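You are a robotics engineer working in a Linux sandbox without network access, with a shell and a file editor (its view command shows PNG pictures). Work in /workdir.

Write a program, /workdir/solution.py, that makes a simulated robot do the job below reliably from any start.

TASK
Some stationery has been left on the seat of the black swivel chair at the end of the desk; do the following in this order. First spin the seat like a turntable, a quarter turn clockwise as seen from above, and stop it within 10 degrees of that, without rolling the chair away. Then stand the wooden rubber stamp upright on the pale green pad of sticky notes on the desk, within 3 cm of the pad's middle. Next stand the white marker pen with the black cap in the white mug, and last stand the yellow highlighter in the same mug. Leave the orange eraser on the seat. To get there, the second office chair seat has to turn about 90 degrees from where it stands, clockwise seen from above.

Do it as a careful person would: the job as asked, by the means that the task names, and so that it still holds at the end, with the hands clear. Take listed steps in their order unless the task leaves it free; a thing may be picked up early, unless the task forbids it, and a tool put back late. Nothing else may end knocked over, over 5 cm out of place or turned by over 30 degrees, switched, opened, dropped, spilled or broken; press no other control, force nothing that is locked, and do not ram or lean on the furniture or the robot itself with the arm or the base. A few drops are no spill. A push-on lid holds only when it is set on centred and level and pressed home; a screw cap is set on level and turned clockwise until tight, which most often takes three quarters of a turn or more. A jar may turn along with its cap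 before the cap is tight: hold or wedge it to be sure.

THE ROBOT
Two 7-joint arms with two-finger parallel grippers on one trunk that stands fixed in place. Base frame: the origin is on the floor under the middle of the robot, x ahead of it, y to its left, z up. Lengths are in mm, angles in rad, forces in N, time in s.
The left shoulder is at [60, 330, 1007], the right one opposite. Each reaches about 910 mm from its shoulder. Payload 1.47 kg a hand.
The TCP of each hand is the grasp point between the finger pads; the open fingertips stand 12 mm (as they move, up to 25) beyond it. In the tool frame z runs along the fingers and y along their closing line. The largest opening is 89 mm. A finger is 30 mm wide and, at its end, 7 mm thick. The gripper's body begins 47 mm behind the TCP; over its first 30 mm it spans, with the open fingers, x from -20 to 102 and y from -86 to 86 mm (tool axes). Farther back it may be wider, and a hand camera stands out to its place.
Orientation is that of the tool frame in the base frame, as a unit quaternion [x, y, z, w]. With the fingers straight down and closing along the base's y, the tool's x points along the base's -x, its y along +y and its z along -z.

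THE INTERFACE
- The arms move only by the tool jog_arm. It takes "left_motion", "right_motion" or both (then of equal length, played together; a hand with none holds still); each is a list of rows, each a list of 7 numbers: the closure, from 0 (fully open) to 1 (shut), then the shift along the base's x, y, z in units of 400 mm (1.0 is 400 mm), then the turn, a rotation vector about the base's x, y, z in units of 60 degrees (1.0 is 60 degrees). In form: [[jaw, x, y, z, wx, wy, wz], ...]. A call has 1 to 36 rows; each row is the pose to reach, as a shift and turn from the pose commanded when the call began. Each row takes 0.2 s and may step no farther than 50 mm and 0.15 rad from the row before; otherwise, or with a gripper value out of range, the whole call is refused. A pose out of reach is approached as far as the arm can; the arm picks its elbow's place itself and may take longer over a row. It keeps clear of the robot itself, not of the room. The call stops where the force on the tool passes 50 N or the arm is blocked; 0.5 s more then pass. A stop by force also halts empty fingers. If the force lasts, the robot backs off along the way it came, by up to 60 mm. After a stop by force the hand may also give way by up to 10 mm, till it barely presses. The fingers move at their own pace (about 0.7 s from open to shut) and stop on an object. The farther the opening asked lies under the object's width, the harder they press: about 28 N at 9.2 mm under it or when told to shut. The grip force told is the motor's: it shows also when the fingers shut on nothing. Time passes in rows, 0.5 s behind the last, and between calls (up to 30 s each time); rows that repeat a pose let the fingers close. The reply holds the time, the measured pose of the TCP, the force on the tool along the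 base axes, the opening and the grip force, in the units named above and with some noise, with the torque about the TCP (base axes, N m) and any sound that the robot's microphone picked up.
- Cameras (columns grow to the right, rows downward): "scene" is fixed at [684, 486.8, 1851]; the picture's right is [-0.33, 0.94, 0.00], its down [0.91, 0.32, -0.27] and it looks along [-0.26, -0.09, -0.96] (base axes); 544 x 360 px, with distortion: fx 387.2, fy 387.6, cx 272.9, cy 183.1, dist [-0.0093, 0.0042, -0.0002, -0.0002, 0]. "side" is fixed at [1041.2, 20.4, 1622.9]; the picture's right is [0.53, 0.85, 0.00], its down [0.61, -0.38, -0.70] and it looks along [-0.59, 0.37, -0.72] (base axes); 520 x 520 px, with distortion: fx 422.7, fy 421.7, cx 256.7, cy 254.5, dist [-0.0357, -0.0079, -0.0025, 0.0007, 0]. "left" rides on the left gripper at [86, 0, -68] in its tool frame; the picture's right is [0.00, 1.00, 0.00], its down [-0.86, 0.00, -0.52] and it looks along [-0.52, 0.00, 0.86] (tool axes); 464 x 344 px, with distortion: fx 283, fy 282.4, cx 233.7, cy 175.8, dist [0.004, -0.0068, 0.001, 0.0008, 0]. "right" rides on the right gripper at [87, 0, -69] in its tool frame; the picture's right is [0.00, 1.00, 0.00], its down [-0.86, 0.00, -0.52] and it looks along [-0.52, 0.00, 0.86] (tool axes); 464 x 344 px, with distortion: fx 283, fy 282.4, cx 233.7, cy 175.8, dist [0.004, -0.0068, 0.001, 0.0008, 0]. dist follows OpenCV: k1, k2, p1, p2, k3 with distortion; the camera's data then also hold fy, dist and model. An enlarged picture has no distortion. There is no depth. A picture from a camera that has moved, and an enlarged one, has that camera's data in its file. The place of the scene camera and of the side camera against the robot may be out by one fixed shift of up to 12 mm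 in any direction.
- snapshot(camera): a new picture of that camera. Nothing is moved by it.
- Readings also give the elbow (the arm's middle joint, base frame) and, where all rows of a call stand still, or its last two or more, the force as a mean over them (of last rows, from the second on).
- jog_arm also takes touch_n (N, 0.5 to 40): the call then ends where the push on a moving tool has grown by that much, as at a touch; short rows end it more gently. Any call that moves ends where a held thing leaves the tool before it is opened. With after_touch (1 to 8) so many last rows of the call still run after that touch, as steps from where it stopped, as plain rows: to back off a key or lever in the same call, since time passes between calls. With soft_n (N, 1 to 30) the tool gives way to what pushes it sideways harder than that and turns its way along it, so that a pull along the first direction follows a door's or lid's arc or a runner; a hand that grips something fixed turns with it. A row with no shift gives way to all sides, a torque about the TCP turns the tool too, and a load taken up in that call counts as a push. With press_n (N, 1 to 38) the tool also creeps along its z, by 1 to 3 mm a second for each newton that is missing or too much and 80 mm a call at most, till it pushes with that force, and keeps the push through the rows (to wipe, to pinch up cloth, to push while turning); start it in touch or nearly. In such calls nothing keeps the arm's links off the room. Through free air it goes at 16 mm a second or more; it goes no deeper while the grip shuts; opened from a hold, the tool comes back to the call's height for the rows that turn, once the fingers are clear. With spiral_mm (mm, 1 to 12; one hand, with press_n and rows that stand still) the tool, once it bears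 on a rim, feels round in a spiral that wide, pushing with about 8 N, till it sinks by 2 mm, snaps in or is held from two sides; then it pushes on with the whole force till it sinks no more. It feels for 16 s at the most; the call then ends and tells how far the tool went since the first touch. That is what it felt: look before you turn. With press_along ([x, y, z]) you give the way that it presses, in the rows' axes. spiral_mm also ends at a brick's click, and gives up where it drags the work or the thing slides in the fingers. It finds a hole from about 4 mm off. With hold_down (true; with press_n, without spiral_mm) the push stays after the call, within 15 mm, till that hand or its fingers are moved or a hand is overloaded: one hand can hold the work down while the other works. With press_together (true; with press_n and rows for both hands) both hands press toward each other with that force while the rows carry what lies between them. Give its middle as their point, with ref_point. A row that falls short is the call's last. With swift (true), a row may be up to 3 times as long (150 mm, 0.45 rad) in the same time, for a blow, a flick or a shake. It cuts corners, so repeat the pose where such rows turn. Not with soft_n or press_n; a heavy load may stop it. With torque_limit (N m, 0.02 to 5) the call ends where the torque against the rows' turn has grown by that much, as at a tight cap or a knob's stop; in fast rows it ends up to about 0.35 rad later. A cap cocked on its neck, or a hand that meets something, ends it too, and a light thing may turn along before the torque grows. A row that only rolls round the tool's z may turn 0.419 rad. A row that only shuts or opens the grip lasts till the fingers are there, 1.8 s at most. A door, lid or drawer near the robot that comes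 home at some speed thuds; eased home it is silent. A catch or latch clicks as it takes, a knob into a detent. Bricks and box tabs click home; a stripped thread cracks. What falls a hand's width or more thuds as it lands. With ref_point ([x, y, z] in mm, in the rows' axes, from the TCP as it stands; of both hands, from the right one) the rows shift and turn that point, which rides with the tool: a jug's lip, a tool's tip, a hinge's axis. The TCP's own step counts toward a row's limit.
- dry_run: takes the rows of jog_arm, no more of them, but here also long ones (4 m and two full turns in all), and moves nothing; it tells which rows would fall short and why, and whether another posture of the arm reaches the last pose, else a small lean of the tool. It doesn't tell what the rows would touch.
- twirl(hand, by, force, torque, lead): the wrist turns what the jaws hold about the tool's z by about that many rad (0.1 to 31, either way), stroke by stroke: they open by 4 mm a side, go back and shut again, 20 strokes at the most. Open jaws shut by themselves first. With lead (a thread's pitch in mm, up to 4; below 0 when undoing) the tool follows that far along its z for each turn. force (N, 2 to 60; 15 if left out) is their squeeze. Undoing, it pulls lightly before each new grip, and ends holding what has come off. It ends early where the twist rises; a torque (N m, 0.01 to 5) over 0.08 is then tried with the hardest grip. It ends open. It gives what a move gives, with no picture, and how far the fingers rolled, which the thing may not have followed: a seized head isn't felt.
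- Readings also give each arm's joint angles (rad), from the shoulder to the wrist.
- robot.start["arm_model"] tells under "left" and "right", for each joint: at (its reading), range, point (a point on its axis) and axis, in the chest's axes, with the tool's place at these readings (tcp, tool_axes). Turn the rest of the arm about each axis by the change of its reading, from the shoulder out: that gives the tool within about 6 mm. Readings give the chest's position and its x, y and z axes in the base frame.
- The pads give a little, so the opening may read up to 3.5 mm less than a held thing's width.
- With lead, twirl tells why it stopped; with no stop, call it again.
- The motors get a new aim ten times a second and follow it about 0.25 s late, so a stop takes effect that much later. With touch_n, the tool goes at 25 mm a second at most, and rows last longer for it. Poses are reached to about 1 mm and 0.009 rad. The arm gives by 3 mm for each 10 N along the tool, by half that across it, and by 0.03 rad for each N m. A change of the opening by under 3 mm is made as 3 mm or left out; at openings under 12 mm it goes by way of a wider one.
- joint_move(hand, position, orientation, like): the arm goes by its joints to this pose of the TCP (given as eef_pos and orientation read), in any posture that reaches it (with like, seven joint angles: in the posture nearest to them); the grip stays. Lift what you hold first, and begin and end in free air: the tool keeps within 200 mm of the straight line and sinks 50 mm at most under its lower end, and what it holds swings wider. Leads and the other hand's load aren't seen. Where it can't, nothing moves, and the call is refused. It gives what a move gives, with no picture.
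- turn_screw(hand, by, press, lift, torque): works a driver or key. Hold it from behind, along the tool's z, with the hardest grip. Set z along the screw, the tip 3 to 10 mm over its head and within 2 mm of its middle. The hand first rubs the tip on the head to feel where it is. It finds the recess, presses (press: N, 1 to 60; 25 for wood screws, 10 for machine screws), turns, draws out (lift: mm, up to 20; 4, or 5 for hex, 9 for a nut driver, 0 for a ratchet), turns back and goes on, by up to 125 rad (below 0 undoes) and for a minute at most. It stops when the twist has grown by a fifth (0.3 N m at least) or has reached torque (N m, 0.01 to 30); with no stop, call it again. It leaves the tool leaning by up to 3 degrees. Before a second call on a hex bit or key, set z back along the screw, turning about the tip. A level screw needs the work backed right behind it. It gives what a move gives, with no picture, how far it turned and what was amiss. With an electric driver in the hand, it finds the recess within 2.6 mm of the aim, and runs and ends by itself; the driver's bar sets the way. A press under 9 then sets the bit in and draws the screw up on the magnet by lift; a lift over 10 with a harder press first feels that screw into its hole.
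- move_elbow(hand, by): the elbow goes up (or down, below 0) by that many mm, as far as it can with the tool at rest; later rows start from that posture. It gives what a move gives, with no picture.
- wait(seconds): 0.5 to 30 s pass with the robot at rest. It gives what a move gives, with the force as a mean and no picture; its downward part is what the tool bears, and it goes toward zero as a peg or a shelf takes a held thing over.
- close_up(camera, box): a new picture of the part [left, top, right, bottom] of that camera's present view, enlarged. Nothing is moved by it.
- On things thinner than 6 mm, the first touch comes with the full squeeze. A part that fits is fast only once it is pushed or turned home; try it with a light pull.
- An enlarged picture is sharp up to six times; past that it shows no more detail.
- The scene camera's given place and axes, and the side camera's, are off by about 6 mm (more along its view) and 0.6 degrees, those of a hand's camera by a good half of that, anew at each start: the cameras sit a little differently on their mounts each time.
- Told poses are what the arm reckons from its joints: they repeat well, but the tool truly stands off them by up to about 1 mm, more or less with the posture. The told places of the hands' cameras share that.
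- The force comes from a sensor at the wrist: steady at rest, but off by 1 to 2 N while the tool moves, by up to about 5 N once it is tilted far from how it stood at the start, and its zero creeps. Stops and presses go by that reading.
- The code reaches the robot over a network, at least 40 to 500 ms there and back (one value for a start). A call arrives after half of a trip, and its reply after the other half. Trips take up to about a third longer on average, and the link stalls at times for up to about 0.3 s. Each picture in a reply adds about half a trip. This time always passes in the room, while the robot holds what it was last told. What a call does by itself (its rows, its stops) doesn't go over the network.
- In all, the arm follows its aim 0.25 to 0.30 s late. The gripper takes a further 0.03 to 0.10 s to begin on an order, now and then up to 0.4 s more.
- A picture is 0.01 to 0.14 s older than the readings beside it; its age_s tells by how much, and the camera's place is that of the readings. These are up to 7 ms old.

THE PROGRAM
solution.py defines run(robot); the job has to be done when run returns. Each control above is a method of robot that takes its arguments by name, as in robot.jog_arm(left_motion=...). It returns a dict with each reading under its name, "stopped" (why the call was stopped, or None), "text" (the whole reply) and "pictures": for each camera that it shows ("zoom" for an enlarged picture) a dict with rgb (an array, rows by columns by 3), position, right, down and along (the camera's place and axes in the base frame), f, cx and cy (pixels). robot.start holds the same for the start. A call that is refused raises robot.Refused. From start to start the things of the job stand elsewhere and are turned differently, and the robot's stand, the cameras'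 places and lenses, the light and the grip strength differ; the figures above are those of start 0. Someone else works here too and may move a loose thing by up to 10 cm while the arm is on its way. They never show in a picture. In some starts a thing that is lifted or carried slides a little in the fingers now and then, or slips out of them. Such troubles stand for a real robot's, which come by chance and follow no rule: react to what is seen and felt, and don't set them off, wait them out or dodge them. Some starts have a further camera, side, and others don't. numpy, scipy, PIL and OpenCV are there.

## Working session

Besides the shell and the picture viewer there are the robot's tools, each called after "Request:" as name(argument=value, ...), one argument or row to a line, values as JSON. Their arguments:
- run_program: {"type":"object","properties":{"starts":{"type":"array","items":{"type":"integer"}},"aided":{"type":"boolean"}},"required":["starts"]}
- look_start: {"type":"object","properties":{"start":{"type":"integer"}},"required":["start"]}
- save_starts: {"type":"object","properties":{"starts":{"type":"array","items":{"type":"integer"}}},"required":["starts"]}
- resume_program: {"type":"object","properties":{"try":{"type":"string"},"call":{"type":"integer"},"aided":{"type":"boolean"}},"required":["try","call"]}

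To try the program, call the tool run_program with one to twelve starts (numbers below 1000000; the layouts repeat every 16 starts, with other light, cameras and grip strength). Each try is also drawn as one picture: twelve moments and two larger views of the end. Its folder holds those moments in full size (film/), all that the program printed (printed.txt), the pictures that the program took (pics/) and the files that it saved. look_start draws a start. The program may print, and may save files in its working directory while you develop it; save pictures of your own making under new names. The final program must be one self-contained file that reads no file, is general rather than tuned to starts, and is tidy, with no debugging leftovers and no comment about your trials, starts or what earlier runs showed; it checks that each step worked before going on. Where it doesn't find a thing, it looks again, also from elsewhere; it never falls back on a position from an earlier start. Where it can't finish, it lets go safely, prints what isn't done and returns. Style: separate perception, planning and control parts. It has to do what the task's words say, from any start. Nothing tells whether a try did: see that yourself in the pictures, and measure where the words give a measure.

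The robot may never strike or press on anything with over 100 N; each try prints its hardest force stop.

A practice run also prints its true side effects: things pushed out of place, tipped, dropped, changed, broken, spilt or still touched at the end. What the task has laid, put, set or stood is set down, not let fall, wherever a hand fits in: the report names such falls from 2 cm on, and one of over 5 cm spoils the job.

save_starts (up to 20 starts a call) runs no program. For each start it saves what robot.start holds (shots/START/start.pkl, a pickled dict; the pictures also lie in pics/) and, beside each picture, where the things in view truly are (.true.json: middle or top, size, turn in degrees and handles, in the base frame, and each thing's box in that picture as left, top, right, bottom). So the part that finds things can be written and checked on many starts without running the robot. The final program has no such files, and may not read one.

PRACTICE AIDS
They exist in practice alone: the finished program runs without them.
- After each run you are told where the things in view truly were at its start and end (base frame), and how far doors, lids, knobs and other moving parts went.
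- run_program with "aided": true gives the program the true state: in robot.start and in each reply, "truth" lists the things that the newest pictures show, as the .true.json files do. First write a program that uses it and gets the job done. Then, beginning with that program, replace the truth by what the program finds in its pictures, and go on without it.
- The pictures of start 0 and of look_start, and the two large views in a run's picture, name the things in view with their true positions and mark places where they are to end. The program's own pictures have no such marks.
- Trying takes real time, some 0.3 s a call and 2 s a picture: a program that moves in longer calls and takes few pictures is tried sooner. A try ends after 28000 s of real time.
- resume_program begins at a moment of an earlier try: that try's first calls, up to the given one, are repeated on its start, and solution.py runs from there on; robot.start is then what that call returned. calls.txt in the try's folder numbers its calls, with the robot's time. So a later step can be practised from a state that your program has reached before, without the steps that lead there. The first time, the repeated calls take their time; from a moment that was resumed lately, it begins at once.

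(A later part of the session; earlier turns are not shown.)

```bash
cd /workdir; cat src/c_planning.py
```

```text
# ======================================================================================
# Planning
# ======================================================================================

CAMERA_IN_TOOL = Pose(np.array([86.0, 0.0, -68.0]), turn(NORTH, -31 * DEG))


def fingertip(opening):
    """How far the fingertips stand beyond the TCP; their linkage draws them back as they open."""
    return np.sqrt(55.0 ** 2 - (opening / 2 - 9) ** 2) - 29.8


def finger_balls(opening):
    half, tip = opening / 2, fingertip(opening)
    one = [[x, half + 3.5, tip - z, 4] for x in (-12, -4, 4, 12) for z in (4, 18, 34)]
    one += [[0, half + 8, tip - z, 8] for z in (15, 28, 42)]
    return np.array(one + [[x, -y, z, r] for x, y, z, r in one], float)


def hand_balls(opening):
    half, tip = opening / 2, fingertip(opening)
    side = [[0, half + 17, tip - 55, 14], [0, half + 33, tip - 73, 16], [0, 32, -68, 25],
            [0, 22, -100, 34], [0, 17, -130, 39], [0, 42, -165, 15]]
    middle = [[0, 0, -68, 25], [0, 0, -165, 43], [0, 0, -205, 46], [0, 0, -245, 48], [-42, 0, -92, 20],
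              [-42, 0, -110, 20], [92, 0, -83, 24], [66, 0, -107, 11], [50, 0, -117, 11]]
    return np.array(middle + side + [[x, -y, z, r] for x, y, z, r in side], float)


def tool_balls(opening, load=None):
    return np.concatenate([finger_balls(opening), hand_balls(opening)] + ([load.balls()] if load else []))


class Kinematics:
    """Forward and inverse kinematics of one arm, for many postures at a time."""

    def __init__(self, start, side):
        model = start["arm_model"][side]
        chest = Pose(np.array(start["chest position"], float), np.array(start["chest axes"], float).T)
        self.reference = np.array(model["at"])
        self.limits = np.array(model["range"])
        self.limits[[1, 5], 0] = -0.95, -1.3  # the elbow stays in front, and the hand isn't bent far back
        self.points = chest.apply(model["point"])
        self.axes = unit(np.array(model["axis"]) @ chest.R.T)
        self.tool = chest @ Pose(np.array(model["tcp"]),
                                 Rotation.from_matrix(np.array(model["tool_axes"]).T).as_matrix())
        self.shoulder = self.points[0]
        self.skews = np.array([np.cross(np.eye(3), axis) for axis in self.axes])

    def forward(self, q):
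        """TCP places, tool axes, joint points and joint axes."""
        change = np.atleast_2d(q) - self.reference
        count = len(change)
        R, shift = np.tile(np.eye(3), (count, 1, 1)), np.zeros((count, 3))
        points, axes = np.empty((count, 7, 3)), np.empty((count, 7, 3))
        for j, skew in enumerate(self.skews):
            points[:, j], axes[:, j] = R @ self.points[j] + shift, R @ self.axes[j]
            angle = change[:, j, None, None]
            R = R @ (np.eye(3) + np.sin(angle) * skew + (1 - np.cos(angle)) * (skew @ skew))
            shift = points[:, j] - R @ self.points[j]
        return R @ self.tool.p + shift, R @ self.tool.R, points, axes

    def pose(self, q):
        p, R, _, _ = self.forward(q)
        return Pose(p[0], R[0])

    def solve(self, p, R, q, steps, ease=0):
        """Damped least squares from q; the first `ease` steps also untwist the arm."""
        q = np.array(q, float)
        for step in range(steps + 1):
            p_now, R_now, points, axes = self.forward(q)
            D = R @ R_now.transpose(0, 2, 1)
            sine = np.stack([D[:, 2, 1] - D[:, 1, 2], D[:, 0, 2] - D[:, 2, 0], D[:, 1, 0] - D[:, 0, 1]], 1) / 2
            angle = np.arctan2(np.linalg.norm(sine, axis=1), (np.trace(D, axis1=1, axis2=2) - 1) / 2)
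            error = np.concatenate([(p - p_now) / 300, unit(sine) * angle[:, None]], 1)
            if step == steps:
                return q, np.abs(error).max(1) < 3e-3
            Jt = np.concatenate([np.cross(axes, p_now[:, None] - points) / 300, axes], 2)
            J = Jt.transpose(0, 2, 1)
            drift = -q * [0, 0, 0.06, 0, 0.06, 0, 0.03] * (step < ease)
            rest = error[..., None] - J @ drift[..., None]
            move = drift + (Jt @ np.linalg.solve(J @ Jt + 1e-3 * np.eye(6), rest))[..., 0]
            move *= np.minimum(1, 0.5 / (np.abs(move).max(1, keepdims=True) + 1e-9))
            q = np.clip(q + move, self.limits[:, 0] + 0.12, self.limits[:, 1] - 0.12)

    def postures(self, poses):
        """Several postures for each pose: (index of the pose, joint angles) of those that reach it."""
        p, R = np.array([pose.p for pose in poses]), np.array([pose.R for pose in poses])
        offset = p - 150 * R[:, :, 2] - self.shoulder
        swing = np.arctan2(offset[:, 1], offset[:, 0]) * self.axes[0, 2]
        seeds = []
        for twist, roll in itertools.product((0.0, -0.9, 0.9), (-1.6, 1.6)):
            seed = np.tile([0, 0.4, twist, 1.7, 0, 1.0, roll], (len(poses), 1))
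            seed[:, 0] = swing - 0.6 * twist
            seeds.append(seed)
        index = np.tile(np.arange(len(poses)), len(seeds))
        q, reached = self.solve(p[index], R[index], np.concatenate(seeds), steps=30, ease=8)
        return index[reached], q[reached]

    def strain(self, q):
        """Cost of awkward postures: near a joint's end, at full stretch, twisted, elbow low."""
        q = np.atleast_2d(q)
        points = self.forward(q)[2]
        spare = np.minimum(q - self.limits[:, 0], self.limits[:, 1] - q)
        stretch = np.linalg.norm(points[:, 4] - self.shoulder, axis=1)
        return (6 * (np.maximum(0, 0.5 - spare) ** 2).sum(1) + (np.maximum(0, stretch - 615) / 25) ** 2
                + 0.12 * (q[:, 2] ** 2 + q[:, 4] ** 2) + np.maximum(0, self.shoulder[2] - points[:, 3, 2]) / 80)

    def balls(self, q, tool):
        """Centres (postures, balls, 3) and radii of the given tool balls and then the arm's links."""
        p, R, points, axes = self.forward(q)
        elbow, wrist = points[:, 3], points[:, 4]
        forearm = axes[:, 4] * np.sum((elbow - wrist) * axes[:, 4], 1, keepdims=True)
        links = [(wrist + share * forearm, radius) for share, radius in
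                 ((0, 70), (0.18, 76), (0.38, 70), (0.58, 58), (0.78, 60), (0.97, 66))]
        links += [(elbow, 80), ((self.shoulder + 2 * points[:, 2]) / 3, 76)]
        centres = np.concatenate([tool[:, :3] @ R.transpose(0, 2, 1) + p[:, None],
                                  np.stack([centre for centre, _ in links], 1)], 1)
        return centres, np.concatenate([tool[:, 3], [radius for _, radius in links]])


class Obstacles:
    """Boxes (pose, half sizes), upright tubes (x, y, inner r, outer r, z0, z1) and balls."""

    def __init__(self, boxes=(), tubes=(), balls=()):
        self.boxes, self.tubes, self.balls = list(boxes), list(tubes), list(balls)

    def __add__(self, other):
        return Obstacles(self.boxes + other.boxes, self.tubes + other.tubes, self.balls + other.balls)

    def distance(self, points):
        best = np.full(points.shape[:-1], 1e4)
        for pose, half in self.boxes:
            best = np.minimum(best, self._signed(np.abs((points - pose.p) @ pose.R) - half))
        for x, y, inner, outer, low, high in self.tubes:
            r = np.hypot(points[..., 0] - x, points[..., 1] - y)
            beyond = np.stack([np.maximum(inner - r if inner else -r - outer, r - outer),
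                               np.maximum(low - points[..., 2], points[..., 2] - high)], -1)
            best = np.minimum(best, self._signed(beyond))
        for group in self.balls:
            if len(group):
                gap, nearest = cKDTree(group[:, :3]).query(points)
                best = np.minimum(best, gap - group[nearest, 3])
        return best

    @staticmethod
    def _signed(beyond):
        return np.linalg.norm(np.maximum(beyond, 0), axis=-1) + np.minimum(beyond.max(-1), 0)


def box(low, high, within=None):
    low, high = np.array(low, float), np.array(high, float)
    pose = Pose((low + high) / 2)
    return (within @ pose if within else pose), np.abs(high - low) / 2


def chair_obstacles(chair, sunk=0.0):
    boxes = [box([-SEAT_HALF_WIDTH, SEAT_FRONT, 0], [SEAT_HALF_WIDTH, SEAT_REAR, SEAT_TOP - sunk], chair),
             box([-SPINE_HALF_WIDTH - 7, SPINE_FRONT - 13, 380], [SPINE_HALF_WIDTH + 7, SPINE_REAR + 50, 600], chair),
             box([-BACK_HALF_WIDTH - 12, -BACK_HALF_THICKNESS - BACK_BULGE - 4, -15],
                 [BACK_HALF_WIDTH + 12, BACK_HALF_THICKNESS + 25, BACK_HEIGHT + 15], chair @ backrest_pose())]
    for side in (-1, 1):
        boxes += [box([side * ARMREST_IN, ARMREST_FRONT, ARMREST_UNDER], [side * ARMREST_OUT, ARMREST_REAR, ARMREST_TOP], chair),
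                  box([side * (POST_IN - 5), -POST_HALF_WIDTH - 5, 380], [side * (POST_OUT + 5), POST_HALF_WIDTH + 5, ARMREST_UNDER], chair)]
    return Obstacles(boxes)


def desk_obstacles(desk, sunk=0.0):
    """The desk. Beyond its near end, where the job is done, things of unknown height may stand."""
    return Obstacles([box([0, -2000, -DESK_TOP], [2000, 0, -sunk], desk), box([0, -2000, 0], [2000, -DESK_END - 250, 280], desk),
                      box([DESK_END + 200, -2000, 0], [2000, 0, 280], desk)])


def mug_obstacles(mug):
    return Obstacles(tubes=[(mug[0], mug[1], MUG_BORE, MUG_RADIUS, DESK_TOP, MUG_RIM),
                            (mug[0], mug[1], MUG_RADIUS, MUG_HANDLE_REACH, DESK_TOP, MUG_RIM - 12)])


def room_obstacles(room, without=(), sunk=0.0):
    """All that stands in the room but the named things. The seat and the desk top count as so much lower."""
    if room.chair is None or room.desk is None:
        return Obstacles([box([200, -2000, 0], [2000, 2000, BACK_HEAD[2] + 50])])
    obstacles = chair_obstacles(room.chair, sunk) + desk_obstacles(room.desk, sunk)
    if room.mug is not None:
        obstacles += mug_obstacles(room.mug)
    if room.bin is not None:
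        obstacles += Obstacles(tubes=[(room.bin[0], room.bin[1], 0, BIN_RADIUS + 8, DESK_TOP, BIN_RIM + 15)])
    return obstacles + Obstacles(balls=[thing.balls() for name, thing in room.things.items() if name not in without])


def trunk_obstacles(shoulders):
    """The robot's mounting plate, pedestal and mast, and the posts that the arms stand on."""
    plate = shoulders[0][2] - 267
    return Obstacles([box([-110, -460, plate - 60], [176, 460, plate])],
                     [(0, 0, 0, 110, 0, plate), (-60, 0, 0, 40, plate, 2000)]
                     + [(x, y, 0, 68, plate, z + 60) for x, y, z in shoulders])


@dataclass
class Approach:
    """A straight way in: from the hover pose, where the arm has the posture q, to the goal."""
    goal: Pose
    hover: Pose
    q: np.ndarray
    cost: float
    choice: object = None

    def short_of_goal(self, distance):
        return self.goal.shifted(distance * unit(self.hover.p - self.goal.p))


def tightness(gap):
    return (np.maximum(0, 14 - gap) / 5) ** 2


def shunning(ways, failures):
    """The ways, cheapest first, with those put back that resemble a tool pose which failed."""
    for way, pose in itertools.product(ways, failures):
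        way.cost += 4 * np.exp(-(way.goal.distance_to(pose) / 20) ** 2 - (way.goal.angle_to(pose) / 0.5) ** 2)
    return sorted(ways, key=lambda way: way.cost)


class Planner:
    """Finds clear postures and paths for one arm among given obstacles."""
    OWN_LINKS = 3  # the balls nearest the shoulder, which may lie beside the arm's own post

    def __init__(self, kinematics, trunk):
        self.kin, self.trunk = kinematics, trunk

    def clearance(self, q, tool, obstacles):
        centres, radii = self.kin.balls(q, tool)
        own = (self.trunk.distance(centres) - radii)[:, :-self.OWN_LINKS]
        return np.minimum((obstacles.distance(centres) - radii).min(1), own.min(1))

    def follow(self, q, lines, tool, obstacles_at):
        """Track lines of poses (one per posture) as jog_arm would.

        Gives, per posture and step: joint angles, clearance (negative where out of reach) and strain.
        """
        track, gaps, strains = [], [], []
        for step in range(len(lines[0])):
            p, R = np.array([line[step].p for line in lines]), np.array([line[step].R for line in lines])
            q, reached = self.kin.solve(p, R, q, steps=5)
            track.append(q)
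            gaps.append(np.where(reached, self.clearance(q, tool, obstacles_at(step)), -1e3))
            strains.append(self.kin.strain(q))
        return np.stack(track, 1), np.stack(gaps, 1), np.stack(strains, 1)

    def approaches(self, candidates, tool, obstacles):
        """Of the candidates (goal, shift to its hover pose, cost, choice), the clear ones, cheapest first."""
        if not candidates:
            return []
        goals, backs, costs, choices = zip(*candidates)
        index, q = self.kin.postures(goals)
        clear = self.clearance(q, tool, obstacles) > 2 if len(q) else []
        index, q = index[clear], q[clear]
        if not len(q):
            return []
        lines = [[goals[i].shifted(share * backs[i]) for share in (0, 0.15, 0.4, 0.7, 1)] for i in index]
        track, gaps, strains = self.follow(q, lines, tool, lambda step: obstacles)
        cost = strains.max(1) + tightness(gaps.min(1)) + np.array(costs)[index]
        return [Approach(lines[k][0], lines[k][-1], track[k, -1], cost[k], choices[index[k]])
                for k in np.argsort(cost) if gaps[k].min() > 2]

    def path(self, start, goal, tool, obstacles, margin=30.0):
        """Joint-space waypoints from start to goal, or None. Two random trees grow till they meet."""
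        ends = np.array([start, goal])
        end_gaps, end_places = self.clearance(ends, tool, obstacles), self.kin.forward(ends)[0]

        def advance(a, b):
            """The share of each line from a to b that keeps the margin, which narrows toward tight ends."""
            shares = np.linspace(0, 1, int(joint_distance(a, b).max() / 30) + 2)
            done = np.zeros(len(a))
            going = np.arange(len(a))
            for first in range(1, len(shares), 8):
                part = shares[first:first + 8]
                q = (a[going, None] + part[:, None] * (b - a)[going, None]).reshape(-1, 7)
                away = np.linalg.norm(self.kin.forward(q)[0][:, None] - end_places, axis=2)
                needed = np.minimum(margin, (end_gaps - 3 + 0.1 * away).min(1))
                count = np.cumprod((self.clearance(q, tool, obstacles) >= needed).reshape(len(going), -1), 1).sum(1)
                done[going] = shares[first - 1 + count]
                going = going[count == len(part)]
                if not len(going):
                    break
            return done

        if advance(ends[:1], ends[1:])[0] == 1:
            return [goal]
        rng, trees = np.random.default_rng(0), [Tree(start), Tree(goal)]
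        for attempt in range(24):
            growing, other = trees[attempt % 2], trees[1 - attempt % 2]
            aims = growing.nodes[rng.integers(len(growing.nodes), size=40)]
            aims = aims + rng.uniform(0, 0.5, (40, 1)) * (other.nodes[0] - aims) + rng.normal(size=(40, 7)) * rng.uniform(0.1, 0.5, (40, 1))
            aims = np.clip(aims, self.kin.limits[:, 0] + 0.15, self.kin.limits[:, 1] - 0.15)
            fresh, _ = growing.extend(aims, advance)
            if len(fresh):
                met, source = other.extend(growing.nodes[fresh], advance, whole=True)
                if len(met):
                    chains = [(growing.chain(fresh[k]) + other.chain(m)[::-1])[::1 - 2 * (attempt % 2)] for m, k in zip(met, source)]
                    return straightened(np.array(min(chains, key=lambda c: joint_distance(np.array(c[1:]), np.array(c[:-1])).sum())), advance)
        return None


def joint_distance(a, b):
    """About how far the arm's parts move between two postures."""
    return np.linalg.norm((a - b) * [750, 750, 550, 500, 300, 300, 150], axis=-1)


class Tree:
    """Postures, each joined to its parent by a clear line."""

    def __init__(self, root):
        self.nodes, self.parents = root[None], [None]

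    def extend(self, aims, advance, whole=False):
        """Grow toward the aims. Gives the new nodes (with whole, those that arrived) and their aims' numbers."""
        parents = joint_distance(aims[:, None], self.nodes).argmin(1)
        origins = self.nodes[parents]
        shares = advance(origins, aims)
        grown = np.flatnonzero(shares > 0.15)
        numbers = len(self.nodes) + np.arange(len(grown))
        self.nodes = np.concatenate([self.nodes, (origins + shares[:, None] * (aims - origins))[grown]])
        self.parents += list(parents[grown])
        wanted = shares[grown] >= whole
        return numbers[wanted], grown[wanted]

    def chain(self, number):
        """The postures from the root to a node."""
        return [] if number is None else self.chain(self.parents[number]) + [self.nodes[number]]


def straightened(chain, advance):
    """The waypoints after the first, without those that a clear line can skip."""
    waypoints = []
    while len(chain) > 1:
        clear = advance(np.repeat(chain[:1], len(chain) - 1, 0), chain[1:]) == 1
        chain = chain[1 + np.flatnonzero(clear).max(initial=0):]
        waypoints.append(chain[0])
    return waypoints


def plan_turns(planner, chair, angle, surroundings):
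    """Grips on an armrest to swivel the seat, best first. Each one's choice is how much of the angle it makes."""
    tilts = [(along, 0) for along in (-35, -25, -12, 0, 12, 25, 35)] + [(0, -15), (0, 15)]
    candidates = []
    for side, y, (along, across), facing in itertools.product((-1, 1), (-100, -50, 0, 55, 80), tilts, (-1, 1)):
        place = np.array([side * (ARMREST_IN + ARMREST_OUT) / 2, y, ARMREST_TOP - 11])
        grip = chair @ Pose(place, turn(NORTH, across * DEG) @ turn(EAST, along * DEG) @ frame(-UP, facing * NORTH))
        candidates.append((grip, -110 * grip.R[:, 2], abs(along) / 40 + abs(across) / 6 + 0.5 * (y > 70), None))
    tool = tool_balls(FULL_OPENING)
    ways = planner.approaches(candidates, tool, chair_obstacles(chair) + surroundings)
    if not ways:
        return []
    angles = np.linspace(0, angle, int(abs(angle) / (9 * DEG)) + 2)

    def sweep(poses):
        lines = [[pose.turned(UP, a, chair.p) for a in angles] for pose in poses]
        return planner.follow(np.array([way.q for way in ways]), lines, tool,
                              lambda k: chair_obstacles(chair.turned(UP, angles[k], chair.p)) + surroundings)

    _, hover_gaps, _ = sweep([way.hover for way in ways])
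    _, gaps, strains = sweep([way.goal for way in ways])
    can_leave = np.cumprod((gaps > 7) & (strains < 3), axis=1) * (hover_gaps > 9)
    for way, steps, strain in zip(ways, can_leave, strains):
        last = np.flatnonzero(steps).max(initial=0)
        way.choice = angles[last]
        way.cost += strain[:last + 1].max() + (last < len(angles) - 1) * (8 - 4 * angles[last] / angle)
    return sorted((way for way in ways if way.choice), key=lambda way: way.cost)


# A grasp's slant is the angle between the fingers and the thing's way down once it stands:
# 0 is from straight above, 90 from the side with the camera on top, -90 with the camera below.
SLANTS_STANDING = (0, 20, 35, 50, -20, -35, -50)
SLANTS_LYING = (80, 90, 70, 60, 100, -70, -55, -45)
GRIP_FROM_TOP = {STAMP: RADIUS[STAMP], MARKER: 18.0, HIGHLIGHTER: 12.0}
GRASP_OPENING = {STAMP: 60.0, MARKER: 42.0, HIGHLIGHTER: 42.0}
RELEASE_OPENING = {STAMP: 50.0, MARKER: 32.0, HIGHLIGHTER: 30.0}
TIP_GAP = 1.5
RELAY_COST = 10.0  # of laying a thing on the desk and taking it anew
SUNK = 12.0  # the planner's allowance for fingers and loads that come down to a support on purpose


def lowest_finger(R, opening):
    """Height of the fingers' lowest point over the TCP."""
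    balls = finger_balls(opening)
    return float((balls[:, :3] @ R[2] - balls[:, 3]).min())


@dataclass
class Grasp:
    """How to take a thing: by which end, at what slant, and how the fingers' closing line lies."""
    by_foot: bool
    slant: float
    closing: float
    roll: float = 0.0

    def pose(self, thing):
        up = -thing.axis if self.by_foot else thing.axis
        inward = 0 if thing.upright else max(0, 75 - abs(self.slant)) / 3  # slanted fingers reach down by one corner only
        point = thing.middle + up * (LENGTH[thing.name] / 2 - GRIP_FROM_TOP[thing.name] - inward)
        if thing.upright:
            up, y = UP, heading(self.closing)
        else:
            y = turn(up, self.roll) @ unit(np.cross(up, UP)) * np.sign(self.slant)
            up, y = turn(UP, self.closing) @ up, turn(UP, self.closing) @ y
        across, slant = np.cross(up, y), self.slant * DEG
        R = np.column_stack([np.sin(slant) * up + np.cos(slant) * across, y, np.sin(slant) * across - np.cos(slant) * up])
        if thing.upright:
            return Pose(point - 5 * R[:, 2], R)
        lowest = min(lowest_finger(R, 2 * RADIUS[thing.name]), lowest_finger(R, GRASP_OPENING[thing.name]))
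        depth = (thing.support + TIP_GAP - lowest - point[2]) / -R[2, 2]
        return Pose(point - depth * R[:, 2], R)

    def load(self, thing):
        """The thing in the tool frame once the fingers have centred it."""
        settled = thing.pose if thing.upright else thing.pose.turned(UP, self.closing, self.pose(thing).p)
        return Thing(thing.name, self.pose(thing).inverse() @ settled)


def plan_grasps(planner, room, name, slant=None):
    """Ways to take the thing, at any slant or the given one; their choices are Grasps."""
    thing = room.things[name]
    if thing.upright:
        grasps = [Grasp(False, each, closing * DEG) for each in SLANTS_STANDING for closing in range(0, 360, 20)]
        costs = [abs(grasp.slant - 20) / 50 for grasp in grasps]
    else:
        leans = ((0, 0), (12, 0), (-12, 0), (0, 18), (0, -18), (12, 18), (-12, 18), (12, -18), (-12, -18))
        grasps = [Grasp(by_foot, each, yaw * DEG, roll * DEG) for by_foot in (False, True)[:1 + (name != STAMP)]
                  for each in SLANTS_LYING for roll, yaw in leans]
        costs = [abs(abs(grasp.slant) - 85) / 15 + 2 * (grasp.slant < 0) + 0.2 * grasp.by_foot
                 + 12 * abs(grasp.roll) + 8 * abs(grasp.closing) for grasp in grasps]
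    candidates = []
    for grasp, cost in zip(grasps, costs):
        if slant in (None, grasp.slant):
            goal = grasp.pose(thing)
            candidates.append((goal, 120 * unit(UP - goal.R[:, 2]), cost, grasp))
    return planner.approaches(candidates, tool_balls(GRASP_OPENING[name]), room_obstacles(room, {name}, SUNK))


def standing_frame(load):
    """In the tool frame: origin at the end that goes down, z up along the thing, x away from the hand."""
    up, foot = load.axis, load.pose.p
    if load.name != STAMP and np.linalg.norm(foot) < np.linalg.norm(foot + up * LENGTH[load.name]):
        up, foot = -up, foot + up * LENGTH[load.name]
    return Pose(foot, frame(up, np.cross(up, NORTH) * (1 if up[0] >= -0.05 else -1)))


def lying_frame(load):
    """In the tool frame: origin under the pen's middle, z up toward the hand, x along the pen."""
    axes = frame(np.cross(load.axis, np.cross(load.axis, UP)), load.axis)
    return Pose(load.middle - RADIUS[load.name] * axes[:, 2], axes)


def plan_standing(planner, room, load):
    """Ways to stand the stamp on the pad, or a pen in the mug, leaning away from the hand and past the other pen."""
    in_mug = {name: thing.balls() for name, thing in room.things.items() if thing.support == MUG_FLOOR}
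    if load.name == STAMP:
        middle, lean, rise, offsets, in_mug = room.pad, 0.0, 120.0, [np.zeros(3)], {}
    else:
        middle, lean, rise, offsets = room.mug, 10 * DEG, 150.0, [2 * EAST]
        offsets += [18 * heading(angle * DEG) for angle in (100, 140, 180, 220, 260) if in_mug]
    tool, from_foot = tool_balls(RELEASE_OPENING[load.name], load), standing_frame(load).inverse()
    other_pen, candidates = Obstacles(balls=in_mug.values()), []
    for swing, offset in itertools.product((0, -15, 15, -30, 30, -50, 50, -75, 75), offsets):
        facing = turn(UP, azimuth(middle - planner.kin.shoulder) + swing * DEG)
        goal = Pose(middle + facing @ offset, facing @ turn(NORTH, lean)) @ from_foot
        back = rise * UP - 0.6 * facing @ offset
        swept = goal.apply(tool[:, :3]) + np.linspace(0, 1, 5)[:, None, None] * back
        crowding = tightness((other_pen.distance(swept) - tool[:, 3]).min())
        candidates.append((goal, back, (swing / 45) ** 2 + crowding, len(candidates)))
    return planner.approaches(candidates, tool, room_obstacles(room, in_mug, SUNK))


def plan_laying(planner, room, load, patches, shoulders):
    """Ways to leave the load on one of the desk's bare patches, best where both arms reach it."""
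    def cost(patch):
        reach = max(np.linalg.norm((patch.p - shoulder)[:2]) for shoulder in shoulders)
        crowding = sum(max(0, 170 - np.linalg.norm((patch.p - place)[:2])) for place in (room.pad, room.mug))
        return max(0, reach - 560) / 25 + crowding / 40

    from_base = (standing_frame if load.name == STAMP else lying_frame)(load).inverse()
    candidates = [(patch.turned(UP, about, patch.p) @ from_base, 120 * UP, cost(patch), None)
                  for patch in sorted(patches, key=cost)[:60] for about in (0, np.pi)]
    return planner.approaches(candidates, tool_balls(GRASP_OPENING[load.name], load), room_obstacles(room, (), SUNK))


def plan_move(planners, room, name, failures):
    """(planner, slant, direct): who takes the thing and how, and whether that hand can also stand it in its place."""
    best, best_cost = None, np.inf
    for planner in planners:
        slants = set()
        for way in shunning(plan_grasps(planner, room, name), failures):
            if way.cost < best_cost and way.choice.slant not in slants:
                slants.add(way.choice.slant)
                standing = plan_standing(planner, room, way.choice.load(room.things[name]))
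                may_relay = room.things[name].support == SEAT_TOP
                cost, direct = min([(each.cost, True) for each in standing[:1]] + [(RELAY_COST if may_relay else 100, False)])
                if way.cost + cost < best_cost:
                    best, best_cost = (planner, way.choice.slant, direct), way.cost + cost
    return best


def plan_views(planner, target, bearing, slope, distance, tool, obstacles):
    """Postures whose hand camera looks at the target along about that bearing and downward slope."""
    poses, costs = [], []
    for swing, tip, scale, roll in itertools.product((0, -25, 25, -55, 55), (0, -16, 16), (1, 1.3, 0.82), (0, 180)):
        level = heading(bearing + swing * DEG)
        along, sideways = np.cos(slope + tip * DEG) * level - np.sin(slope + tip * DEG) * UP, np.cross(level, UP)
        R = turn(along, roll * DEG) @ np.column_stack([np.cross(sideways, along), sideways, along])
        poses.append(Pose(target - scale * distance * along, R @ turn(NORTH, -2 * DEG)) @ CAMERA_IN_TOOL.inverse())
        sight = obstacles.distance(target - np.linspace(100, scale * distance, 12)[:, None] * along).min()
        costs.append((swing / 30) ** 2 + (tip / 16) ** 2 + 15 * (scale - 1) ** 2 + 5 * ramp(sight, 40, 0))
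    index, q = planner.kin.postures(poses)
    if not len(q):
        return []
    gap = planner.clearance(q, tool, obstacles)
    cost = np.array(costs)[index] + planner.kin.strain(q) + np.maximum(0, 70 - gap) / 20
    return [Approach(poses[index[k]], poses[index[k]], q[k], cost[k]) for k in np.argsort(cost) if gap[k] > 35]


def plan_parking(planner, tool, obstacles):
    """High up on the arm's own side."""
    shoulder = planner.kin.shoulder
    candidates = [(Pose(shoulder + [x, np.sign(shoulder[1]) * y, 240], frame(-UP, heading(angle * DEG))), np.zeros(3), cost, None)
                  for x, y, cost in ((270, 230, 0), (340, 80, 2)) for angle in range(0, 360, 60)]
    return planner.approaches(candidates, tool, obstacles)
```

```bash
cd /workdir; cat src/d_control.py
```

```text
# ======================================================================================
# Control
# ======================================================================================

class Arm:
    """One arm: its latest readings and its ways of moving. A move that goes wrong raises Trouble."""
    ROW_TIME = 0.2

    def __init__(self, rig, side):
        self.rig, self.side = rig, side
        self.kin = Kinematics(rig.robot.start, side)
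        self.closure = 0.0
        self.load = None  # the Thing in the fingers, with its pose in the tool frame
        self.parked = False
        self.read(rig.robot.start)

    def read(self, reply):
        def value(name):
            return reply[f"{self.side}_{name}"]

        self.pose = Pose(np.array(value("eef_pos"), float), Rotation.from_quat(value("orientation")).as_matrix())
        self.q = np.array(value("joint angles"), float)
        self.force = np.array(value("force"), float)
        self.opening = float(value("opening"))

    def tool(self):
        return tool_balls(self.opening, self.load)

    def as_obstacle(self, shift=np.zeros(3)):
        centres, radii = self.kin.balls(self.q, self.tool())
        balls = np.column_stack([centres[0] + shift, radii + 20])
        return Obstacles(balls=[balls[radii > least] for least in (0, 30, 55)])

    def is_near(self, way):
        return (self.pose.distance_to(way.hover) < 45 and self.pose.angle_to(way.hover) < 22 * DEG
                and joint_distance(self.q, way.q) < 600)

    def _move(self, name, **arguments):
        """One call. True if it ended at a touch that was asked for."""
        stopped = self.rig.call(name, **arguments)["stopped"]
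        if self.load and self.opening < 6:
            lost, self.load = self.load, None
            raise Trouble(f"the {lost.name} slipped out of the fingers")
        if stopped and "touch_n" not in arguments:
            raise Trouble(f"the {self.side} arm was stopped: {stopped}")
        return bool(stopped)

    def play(self, poses, **options):
        """Run through the poses, one a row."""
        for first in range(0, len(poses), 36):
            rows = [[self.closure, *((pose.p - self.pose.p) / 400).tolist(),
                     *(Rotation.from_matrix(pose.R @ self.pose.R.T).as_rotvec() / (60 * DEG)).tolist()]
                    for pose in poses[first:first + 36]]
            if self._move("jog_arm", **{f"{self.side}_motion": rows}, **options):
                return True
        if self.pose.distance_to(poses[-1]) > 10:
            raise Trouble(f"the {self.side} arm fell short")
        return False

    def glide(self, goal, speed=90.0, **options):
        """Straight to the goal."""
        rows = int(np.ceil(max(self.pose.distance_to(goal) / (speed * self.ROW_TIME), self.pose.angle_to(goal) / 0.08, 1)))
        return self.play([self.pose.toward(goal, k / rows) for k in range(1, rows + 1)], **options)

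    def feel(self, goal, force):
        """Slowly toward the goal. True if something was touched on the way."""
        return self.glide(goal, speed=15.0, touch_n=force)

    def set_jaws(self, opening):
        closure = 1 - opening / FULL_OPENING
        if closure != self.closure:
            self.closure = closure
            self.play([self.pose])

    def let_go(self, opening):
        self.load = None
        self.set_jaws(opening)

    def travel(self, waypoints):
        """Along a joint-space path, in steps short enough to keep to it. False if the robot won't follow it."""
        self.parked = False
        for waypoint in waypoints:
            steps = int(np.ceil(np.max(np.abs(waypoint - self.q) / [0.6, 0.6, 0.7, 0.8, 1.0, 1.0, 1.6])))
            if not all(self._step(q) for q in np.linspace(self.q, waypoint, steps + 1)[1:]):
                return False
        return True

    def _step(self, q, halvings=3):
        pose = self.kin.pose(q)
        try:
            self._move("joint_move", hand=self.side, position=pose.p.tolist(), like=q.tolist(),
                       orientation=Rotation.from_matrix(pose.R).as_quat().tolist())
        except self.rig.robot.Refused:
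            return halvings > 0 and self._step((self.q + q) / 2, halvings - 1) and self._step(q, halvings - 1)
        planned, actual = self.kin.forward([q, self.q])[2]
        return np.abs(planned - actual).max() < 50


class Rig:
    """The robot: both arms and the cameras."""

    def __init__(self, robot):
        self.robot = robot
        self.arms = [Arm(self, "left"), Arm(self, "right")]
        self.first_views = {arm: View(robot.start["pictures"][arm.side]) for arm in self.arms}
        self.first_poses = {arm: arm.pose for arm in self.arms}

    def call(self, name, **arguments):
        reply = getattr(self.robot, name)(**arguments)
        for arm in self.arms:
            arm.read(reply)
        return reply

    def other(self, arm):
        return self.arms[1 - self.arms.index(arm)]

    def nearest(self, place):
        return min(self.arms, key=lambda arm: np.linalg.norm(place - arm.kin.shoulder))

    def snapshot(self, arm):
        return View(self.robot.snapshot(camera=arm.side)["pictures"][arm.side])

    def close_up(self, arm, centre, reach):
        """An enlarged picture of what lies within reach of the centre, or the whole one if that is out of view."""
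        first = self.first_views[arm]
        centre = (self.first_poses[arm] @ arm.pose.inverse()).apply(centre)
        if not first.shows(centre):
            return self.snapshot(arm)
        half = np.clip(reach / first.pixel_size(centre), first.size / 12, first.size / 2)
        middle = np.clip(first.project(centre), half, first.size - half)
        corners = np.concatenate([np.ceil(middle - half), np.floor(middle + half)]).astype(int)
        return View(self.robot.close_up(camera=arm.side, box=corners.tolist())["pictures"]["zoom"])


class Pilot:
    """Takes the arms through the room on clear paths. An idle arm is parked before the other one travels."""

    def __init__(self, rig, room):
        self.rig, self.room = rig, room
        trunk = trunk_obstacles([arm.kin.shoulder for arm in rig.arms])
        self.planners = {arm: Planner(arm.kin, trunk) for arm in rig.arms}

    def obstacles(self, arm):
        return room_obstacles(self.room) + self.rig.other(arm).as_obstacle()

    def _reach(self, arm, ways):
        planner, obstacles = self.planners[arm], self.obstacles(arm)
        ways = [way for way in ways[:60] if planner.clearance(way.q, arm.tool(), obstacles)[0] > 0]
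        for way in sorted(ways, key=lambda way: way.cost + joint_distance(arm.q, way.q) / 3000)[:6]:
            path = planner.path(arm.q, way.q, arm.tool(), obstacles)
            if path and arm.travel(path):
                return way
        raise Trouble(f"the {arm.side} arm found no clear way")

    def park(self, arm):
        if not arm.parked and not arm.load:
            self._reach(arm, plan_parking(self.planners[arm], arm.tool(), self.obstacles(arm)))
            arm.parked = True

    def go(self, arm, ways):
        """To the hover pose of the cheapest way that can be reached; gives that way."""
        if not ways:
            raise Trouble(f"the {arm.side} arm has no room for it")
        self.park(self.rig.other(arm))
        return self._reach(arm, ways)

    def outlooks(self, arm, target, distance, sides, bearing=None):
        """Take the hand's camera to one side of the target after another, and yield at each.

        The sides are (swing from the bearing, downward slope) in degrees.
        """
        other = self.rig.other(arm)
        bearing = azimuth(target - arm.kin.shoulder) if bearing is None else bearing
        for swing, slope in sides:
            obstacles = room_obstacles(self.room)
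            if other.load:
                obstacles += other.as_obstacle() + other.as_obstacle(-120 * UP)
            try:
                arm.set_jaws(FULL_OPENING)
                self.go(arm, plan_views(self.planners[arm], target, bearing + swing * DEG, slope * DEG, distance,
                                        arm.tool(), obstacles))
            except Trouble:
                continue
            yield
```

```bash
cd /workdir; cat src/e_job.py
```

```text
# ======================================================================================
# The job
# ======================================================================================

FROM_ALL_ROUND = ((0, 72), (70, 58), (-70, 58), (0, 45), (150, 70), (-150, 70))
FROM_THE_SIDE = ((0, 35), (40, 48), (-40, 48), (0, 62))


def merged(known, seen):
    """Two sightings of a place: their mean, unless it has been moved."""
    return (known + seen) / 2 if np.linalg.norm(seen - known) < 18 else seen


class Scout:
    """Looks about with the hands' cameras and keeps the room's record."""

    def __init__(self, pilot):
        self.pilot, self.rig, self.room = pilot, pilot.rig, pilot.room

    def views(self, arm, target, distance):
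        for _ in self.pilot.outlooks(arm, target, distance, FROM_ALL_ROUND):
            yield self.rig.snapshot(arm)

    def learn_room(self):
        """Find the desk with what stands on it, and the chair."""
        room, (left, right) = self.room, self.rig.arms
        first = list(self.rig.first_views.values())
        chair, desk = find_chair(first), find_desk(first[1:])
        for view in self.views(right, desk_area(desk or DESK_RANGE.pose).pose.p, 600):
            desk = find_desk([view]) or desk
            if desk:
                room.bin = find_bin([view], desk) if room.bin is None else room.bin
                room.pad = find_place([view], STAMP, desk_area(desk)) if room.pad is None else room.pad
                room.mug = find_place([view], MARKER, desk_area(desk)) if room.mug is None else room.mug
                if room.pad is not None and room.mug is not None:
                    break
        else:
            raise Trouble("the desk with the pad and the mug was not found")
        for view in self.views(left, at_height((chair or CHAIR_RANGE.pose).p, SEAT_TOP + 80), 780):
            first.append(view)
            chair = find_chair(first)
            if chair and find_chair([view], chair):
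                room.chair, room.desk = chair, desk
                return
        raise Trouble("the chair was not found")

    def seat_views(self):
        """Views of the seat, each of which has shown where the chair stands."""
        middle = seat_area(self.room.chair).pose.p
        for view in self.views(self.rig.nearest(middle), middle, 590):
            known = self.room.chair
            seen = find_chair([view], known) or find_chair([view])
            if seen:
                same = known.distance_to(seen) < 20 and known.angle_to(seen) < 3 * DEG
                self.room.chair = known.toward(seen, 0.25) if same else seen
                yield view

    def seat_yaw(self):
        for _ in self.seat_views():
            return yaw_of(self.room.chair)
        raise Trouble("the chair was lost from sight")

    def take_stock(self, view, area, name):
        """Record the thing, and those on the seat beside it, as seen on the area. True if it was seen."""
        things, support = self.room.things, area.pose.p[2]
        things.pop(name, None)
        for each in LENGTH:
            if each == name or support == SEAT_TOP and (each not in things or things[each].support == SEAT_TOP):
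                seen = find_resting([view], each, area)
                if seen:
                    things[each] = seen
        return name in things

    def locate(self, name, last_place):
        """Find a loose thing, beginning where it last was."""
        def on_seat():
            return any(self.take_stock(view, seat_area(self.room.chair), name) for view in self.seat_views())

        def on_desk(area, distance):
            views = self.views(self.rig.nearest(area.pose.p), area.pose.p, distance)
            return any(self.take_stock(view, area, name) for view in views)

        desk = desk_area(self.room.desk)
        if desk.holds(last_place, slack=40) and on_desk(around(at_height(last_place, DESK_TOP), 130), 420):
            return
        if not on_seat() and not on_desk(desk, 560):
            raise Trouble(f"the {name} was not found")

    def look_closer(self, arm, name):
        """From where the hand hovers, see the thing anew."""
        thing = self.room.things[name]
        if not self.take_stock(self.rig.snapshot(arm), around(at_height(thing.middle, thing.support), 110), name):
            raise Trouble(f"the {name} is no longer where it was")

    def still_there(self, arm, name):
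        thing = self.room.things[name]
        seen = find_resting([self.rig.snapshot(arm)], name, around(at_height(thing.middle, thing.support), 40))
        if seen is None:
            return False
        plain_to_see = (np.mean(MARKER_BODY) if name == MARKER else LENGTH[name] / 2) * UP
        off = (seen.pose.apply(plain_to_see) - thing.pose.apply(plain_to_see)) @ arm.pose.R
        return abs(off[1]) < 8 and np.linalg.norm(off) < 30 and abs(seen.axis @ thing.axis) > np.cos(10 * DEG)

    def watch(self, carrier, known):
        """From the side, measure the load in the fingers and the place where it is to go, known so far as given."""
        watcher, name = self.rig.other(carrier), carrier.load.name
        target = known + (50 if name == STAMP else 130) * UP
        across = carrier.pose.R[:, 1] * np.sign(carrier.pose.R[:, 1] @ (target - watcher.kin.shoulder))
        posts = self.pilot.outlooks(watcher, target, 420, FROM_THE_SIDE, azimuth(across))
        for _ in itertools.chain([] if watcher.parked else [None], posts):
            expected = self.room.place_of(name)
            place = find_place([self.rig.close_up(watcher, expected + 30 * UP, 190)], name, around(expected, 130), expected)
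            views = [self.rig.close_up(watcher, carrier.pose.apply(carrier.load.middle), 110)]
            if name == STAMP:
                views.append(self.rig.snapshot(carrier))
            load = find_held(views, carrier.load, carrier.pose)
            if load and place is not None:
                carrier.load = load
                return self.room.shift_place(name, merged(known, place))
        raise Trouble(f"the {name} or its place could not be seen")

    def in_place(self, arm, name):
        """Whether the stamp is seen standing on the pad's middle, or the pen in the mug."""
        room = self.room
        room.things.pop(name, None)
        for _ in self.pilot.outlooks(arm, room.place_of(name) + 50 * UP, 380, FROM_ALL_ROUND[:4]):
            known = room.place_of(name)
            view = self.rig.close_up(arm, known + 40 * UP, 170)
            place = find_place([view], name, around(known, 130), known)
            if place is None:
                continue
            room.shift_place(name, merged(known, place))
            seen = find_resting([view], name, around(place, 45)) if name == STAMP else find_in_mug([view], name, place)
            if seen:
                room.things[name] = replace(seen, pose=seen.pose.shifted(room.place_of(name) - place))
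                return name != STAMP or seen.upright and np.linalg.norm(seen.pose.p - place) < 22
        return False

    def bare_patches(self, arm):
        area = desk_area(self.room.desk)
        for view in self.views(arm, area.pose.p, 560):
            patches = find_bare_patches(view, area)
            if patches:
                return patches
        raise Trouble("no bare patch was seen on the desk")


class Job:
    """The steps of the task, each tried until it is seen to be done."""
    ORDER = (STAMP, MARKER, HIGHLIGHTER)
    ATTEMPTS = 8

    def __init__(self, robot):
        self.room, self.rig = Room(), Rig(robot)
        self.pilot = Pilot(self.rig, self.room)
        self.scout = Scout(self.pilot)
        self.undone = ["seat", *self.ORDER]
        self.failures = []  # tool poses at which a grasp or a setting down went wrong

    def carry_out(self):
        self.scout.learn_room()
        wanted_yaw = yaw_of(self.room.chair) - np.pi / 2
        self.spin_seat(wanted_yaw, 4 * DEG)
        for name in self.ORDER:
            self.deliver(name, self.room.chair.p)
        for name in self.ORDER[:-1]:
            if not self.scout.in_place(self.rig.nearest(self.room.place_of(name)), name):
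                self.undone.append(name)
                self.deliver(name, self.room.place_of(name))
        if abs(wrap(wanted_yaw - self.scout.seat_yaw())) > 8 * DEG:
            self.undone.append("seat")
            self.spin_seat(wanted_yaw, 4 * DEG)

    def attempts(self, what):
        yield from range(self.ATTEMPTS)
        raise Trouble(f"{what} failed {self.ATTEMPTS} times")

    def spin_seat(self, wanted_yaw, tolerance):
        for _ in self.attempts("turning the seat"):
            try:
                self.swivel(wrap(wanted_yaw - yaw_of(self.room.chair)))
            except Trouble as trouble:
                print("Trying again:", trouble)
            if abs(wrap(wanted_yaw - self.scout.seat_yaw())) <= tolerance:
                return self.undone.remove("seat")

    def swivel(self, angle):
        """Lead the seat round by an armrest, by as much of the angle as one grip allows."""
        room, arm = self.room, self.rig.nearest(self.room.chair.p)
        arm.set_jaws(FULL_OPENING)
        ways = plan_turns(self.pilot.planners[arm], room.chair, angle, desk_obstacles(room.desk) + mug_obstacles(room.mug))
        way = self.pilot.go(arm, shunning(ways, self.failures))
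        hover, at_rest = room.chair.inverse() @ way.hover, arm.force
        try:
            arm.glide(way.short_of_goal(50))
            if arm.feel(way.goal, 6):
                self.failures.append(way.goal)
                raise Trouble("a finger came down on the armrest")
            arm.set_jaws(0)
            if abs(arm.opening - (ARMREST_OUT - ARMREST_IN)) > 12:
                raise Trouble("the fingers missed the armrest")
            stretches = int(abs(way.choice) / (12 * DEG)) + 1
            for step in [0.0] + [way.choice / stretches] * stretches:
                outward = unit(at_height(arm.pose.p - room.chair.p, 0))
                relief = np.clip(0.12 * (arm.force - at_rest) @ outward, -3, 3) * outward  # so the chair isn't dragged
                arm.play([arm.pose.turned(UP, share * step, room.chair.p).shifted(share * relief)
                          for share in np.linspace(0, 1, 8 if step else 2)[1:]])
                room.chair = room.chair.turned(UP, step, room.chair.p).shifted(relief)
        finally:
            arm.set_jaws(FULL_OPENING)
            arm.glide(room.chair @ hover)

    def deliver(self, name, last_place):
        arms = {planner: arm for arm, planner in self.pilot.planners.items()}
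        for _ in self.attempts(f"moving the {name}"):
            self.scout.locate(name, last_place)
            move = plan_move(arms, self.room, name, self.failures)
            if move is None:
                raise Trouble(f"no hand can get at the {name}")
            planner, slant, direct = move
            arm, last_place = arms[planner], self.room.things[name].middle
            try:
                self.take(arm, name, slant)
                if direct:
                    self.stand(arm)
                    last_place = self.room.place_of(name)
                    if self.scout.in_place(arm, name):
                        return self.undone.remove(name)
            except Trouble as trouble:
                print("Trying again:", trouble)
                last_place = arm.pose.p
            if arm.load:
                self.lay_down(arm)
                last_place = arm.pose.p

    def line_up(self, arm, name, slant):
        """Hover over the thing until a look at it calls for no more than a small correction; gives the way in."""
        for looks in self.attempts(f"lining up over the {name}"):
            ways = shunning(plan_grasps(self.pilot.planners[arm], self.room, name, slant), self.failures)
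            near = [way for way in ways if looks and arm.is_near(way) and way.cost < ways[0].cost + 1.5]
            if near:
                return near[0]
            if looks and not ways:
                self.failures.append(way.goal)
            way = self.pilot.go(arm, ways)
            self.scout.look_closer(arm, name)

    def take(self, arm, name, slant):
        arm.set_jaws(GRASP_OPENING[name])
        way = self.line_up(arm, name, slant)
        arm.glide(way.hover)
        try:
            arm.glide(way.short_of_goal(45 if name == STAMP else 32))
            if not self.scout.still_there(arm, name):
                raise Trouble(f"the {name} has been moved")
            if arm.feel(way.goal, 4) and arm.pose.distance_to(way.goal) > 5:
                self.failures.append(way.goal)
                raise Trouble(f"a finger touched something beside the {name}")
            arm.set_jaws(0)
            if abs(arm.opening - 2 * RADIUS[name]) > 6:
                self.failures.append(way.goal)
                arm.set_jaws(GRASP_OPENING[name])
                raise Trouble(f"the fingers missed the {name}")
            arm.load = way.choice.load(self.room.things.pop(name))
        finally:
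            arm.glide(way.hover)

    def stand(self, arm):
        """Bring the load over its place, correct the aim by eye, and set it down by touch."""
        name, planner = arm.load.name, self.pilot.planners[arm]
        known, gate_height = self.room.place_of(name), 25 if name == STAMP else MUG_RIM - MUG_FLOOR + 20
        way = self.pilot.go(arm, shunning(plan_standing(planner, self.room, arm.load), self.failures))
        for attempt in self.attempts(f"setting the {name} down"):
            self.scout.watch(arm, known)
            ways, last = shunning(plan_standing(planner, self.room, arm.load), self.failures), way
            kept = [way for way in ways if way.choice == last.choice and way.cost < ways[0].cost + 1.5]
            way = min(kept, key=lambda way: joint_distance(way.q, last.q)) if kept else None
            if not way or way.goal.distance_to(last.goal) > 20 or way.goal.angle_to(last.goal) > 12 * DEG:
                arm.glide(last.hover)
                near = [each for each in kept + ways if arm.is_near(each) and each.cost < ways[0].cost + 1.5]
                way = near[0] if near else self.pilot.go(arm, ways)
                arm.glide(way.hover)
                continue
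            gate = way.short_of_goal(gate_height)
            settled = arm.pose.distance_to(gate) < 4 + 2 * attempt and arm.pose.angle_to(gate) < (4 + attempt) * DEG
            arm.glide(gate, 60)
            if settled:
                if arm.feel(way.short_of_goal(-20), 3) and arm.pose.p[2] < way.goal.p[2] + 14:
                    return self.release(arm)
                self.failures.append(way.goal)
                arm.glide(way.hover, 60)

    def release(self, arm):
        arm.let_go(RELEASE_OPENING[arm.load.name])
        arm.glide(arm.pose.shifted(50 * unit(UP - arm.pose.R[:, 2])), 50)
        arm.glide(arm.pose.shifted(70 * UP))

    def lay_down(self, arm):
        """Leave the load on a bare patch of the desk, for either hand to take it anew."""
        patches = self.scout.bare_patches(self.rig.other(arm))
        shoulders = [each.kin.shoulder for each in self.rig.arms]
        way = self.pilot.go(arm, plan_laying(self.pilot.planners[arm], self.room, arm.load, patches, shoulders))
        arm.glide(way.short_of_goal(35))
        arm.feel(way.short_of_goal(-15), 3)
        self.release(arm)

    def clear_hands(self):
        """Set down whatever is still held, and park both arms."""
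        for arm in sorted(self.rig.arms, key=lambda arm: arm.load is None):
            try:
                if arm.load:
                    self.put_away(arm)
                self.pilot.park(arm)
            except Trouble as trouble:
                print("While clearing the hands:", trouble)

    def put_away(self, arm):
        try:
            self.lay_down(arm)
        except Trouble:
            if arm.load and arm.feel(Pose(at_height(arm.pose.p, SEAT_TOP), arm.pose.R), 3):
                self.release(arm)


def run(robot):
    job = Job(robot)
    try:
        job.carry_out()
    except (Trouble, robot.Refused) as trouble:
        print(f"Stopped, as {trouble}. Not done: {', '.join(job.undone) or 'the last check'}.")
    else:
        print("Done: the seat is turned, the stamp stands on the pad and both pens stand in the mug.")
    job.clear_hands()
```

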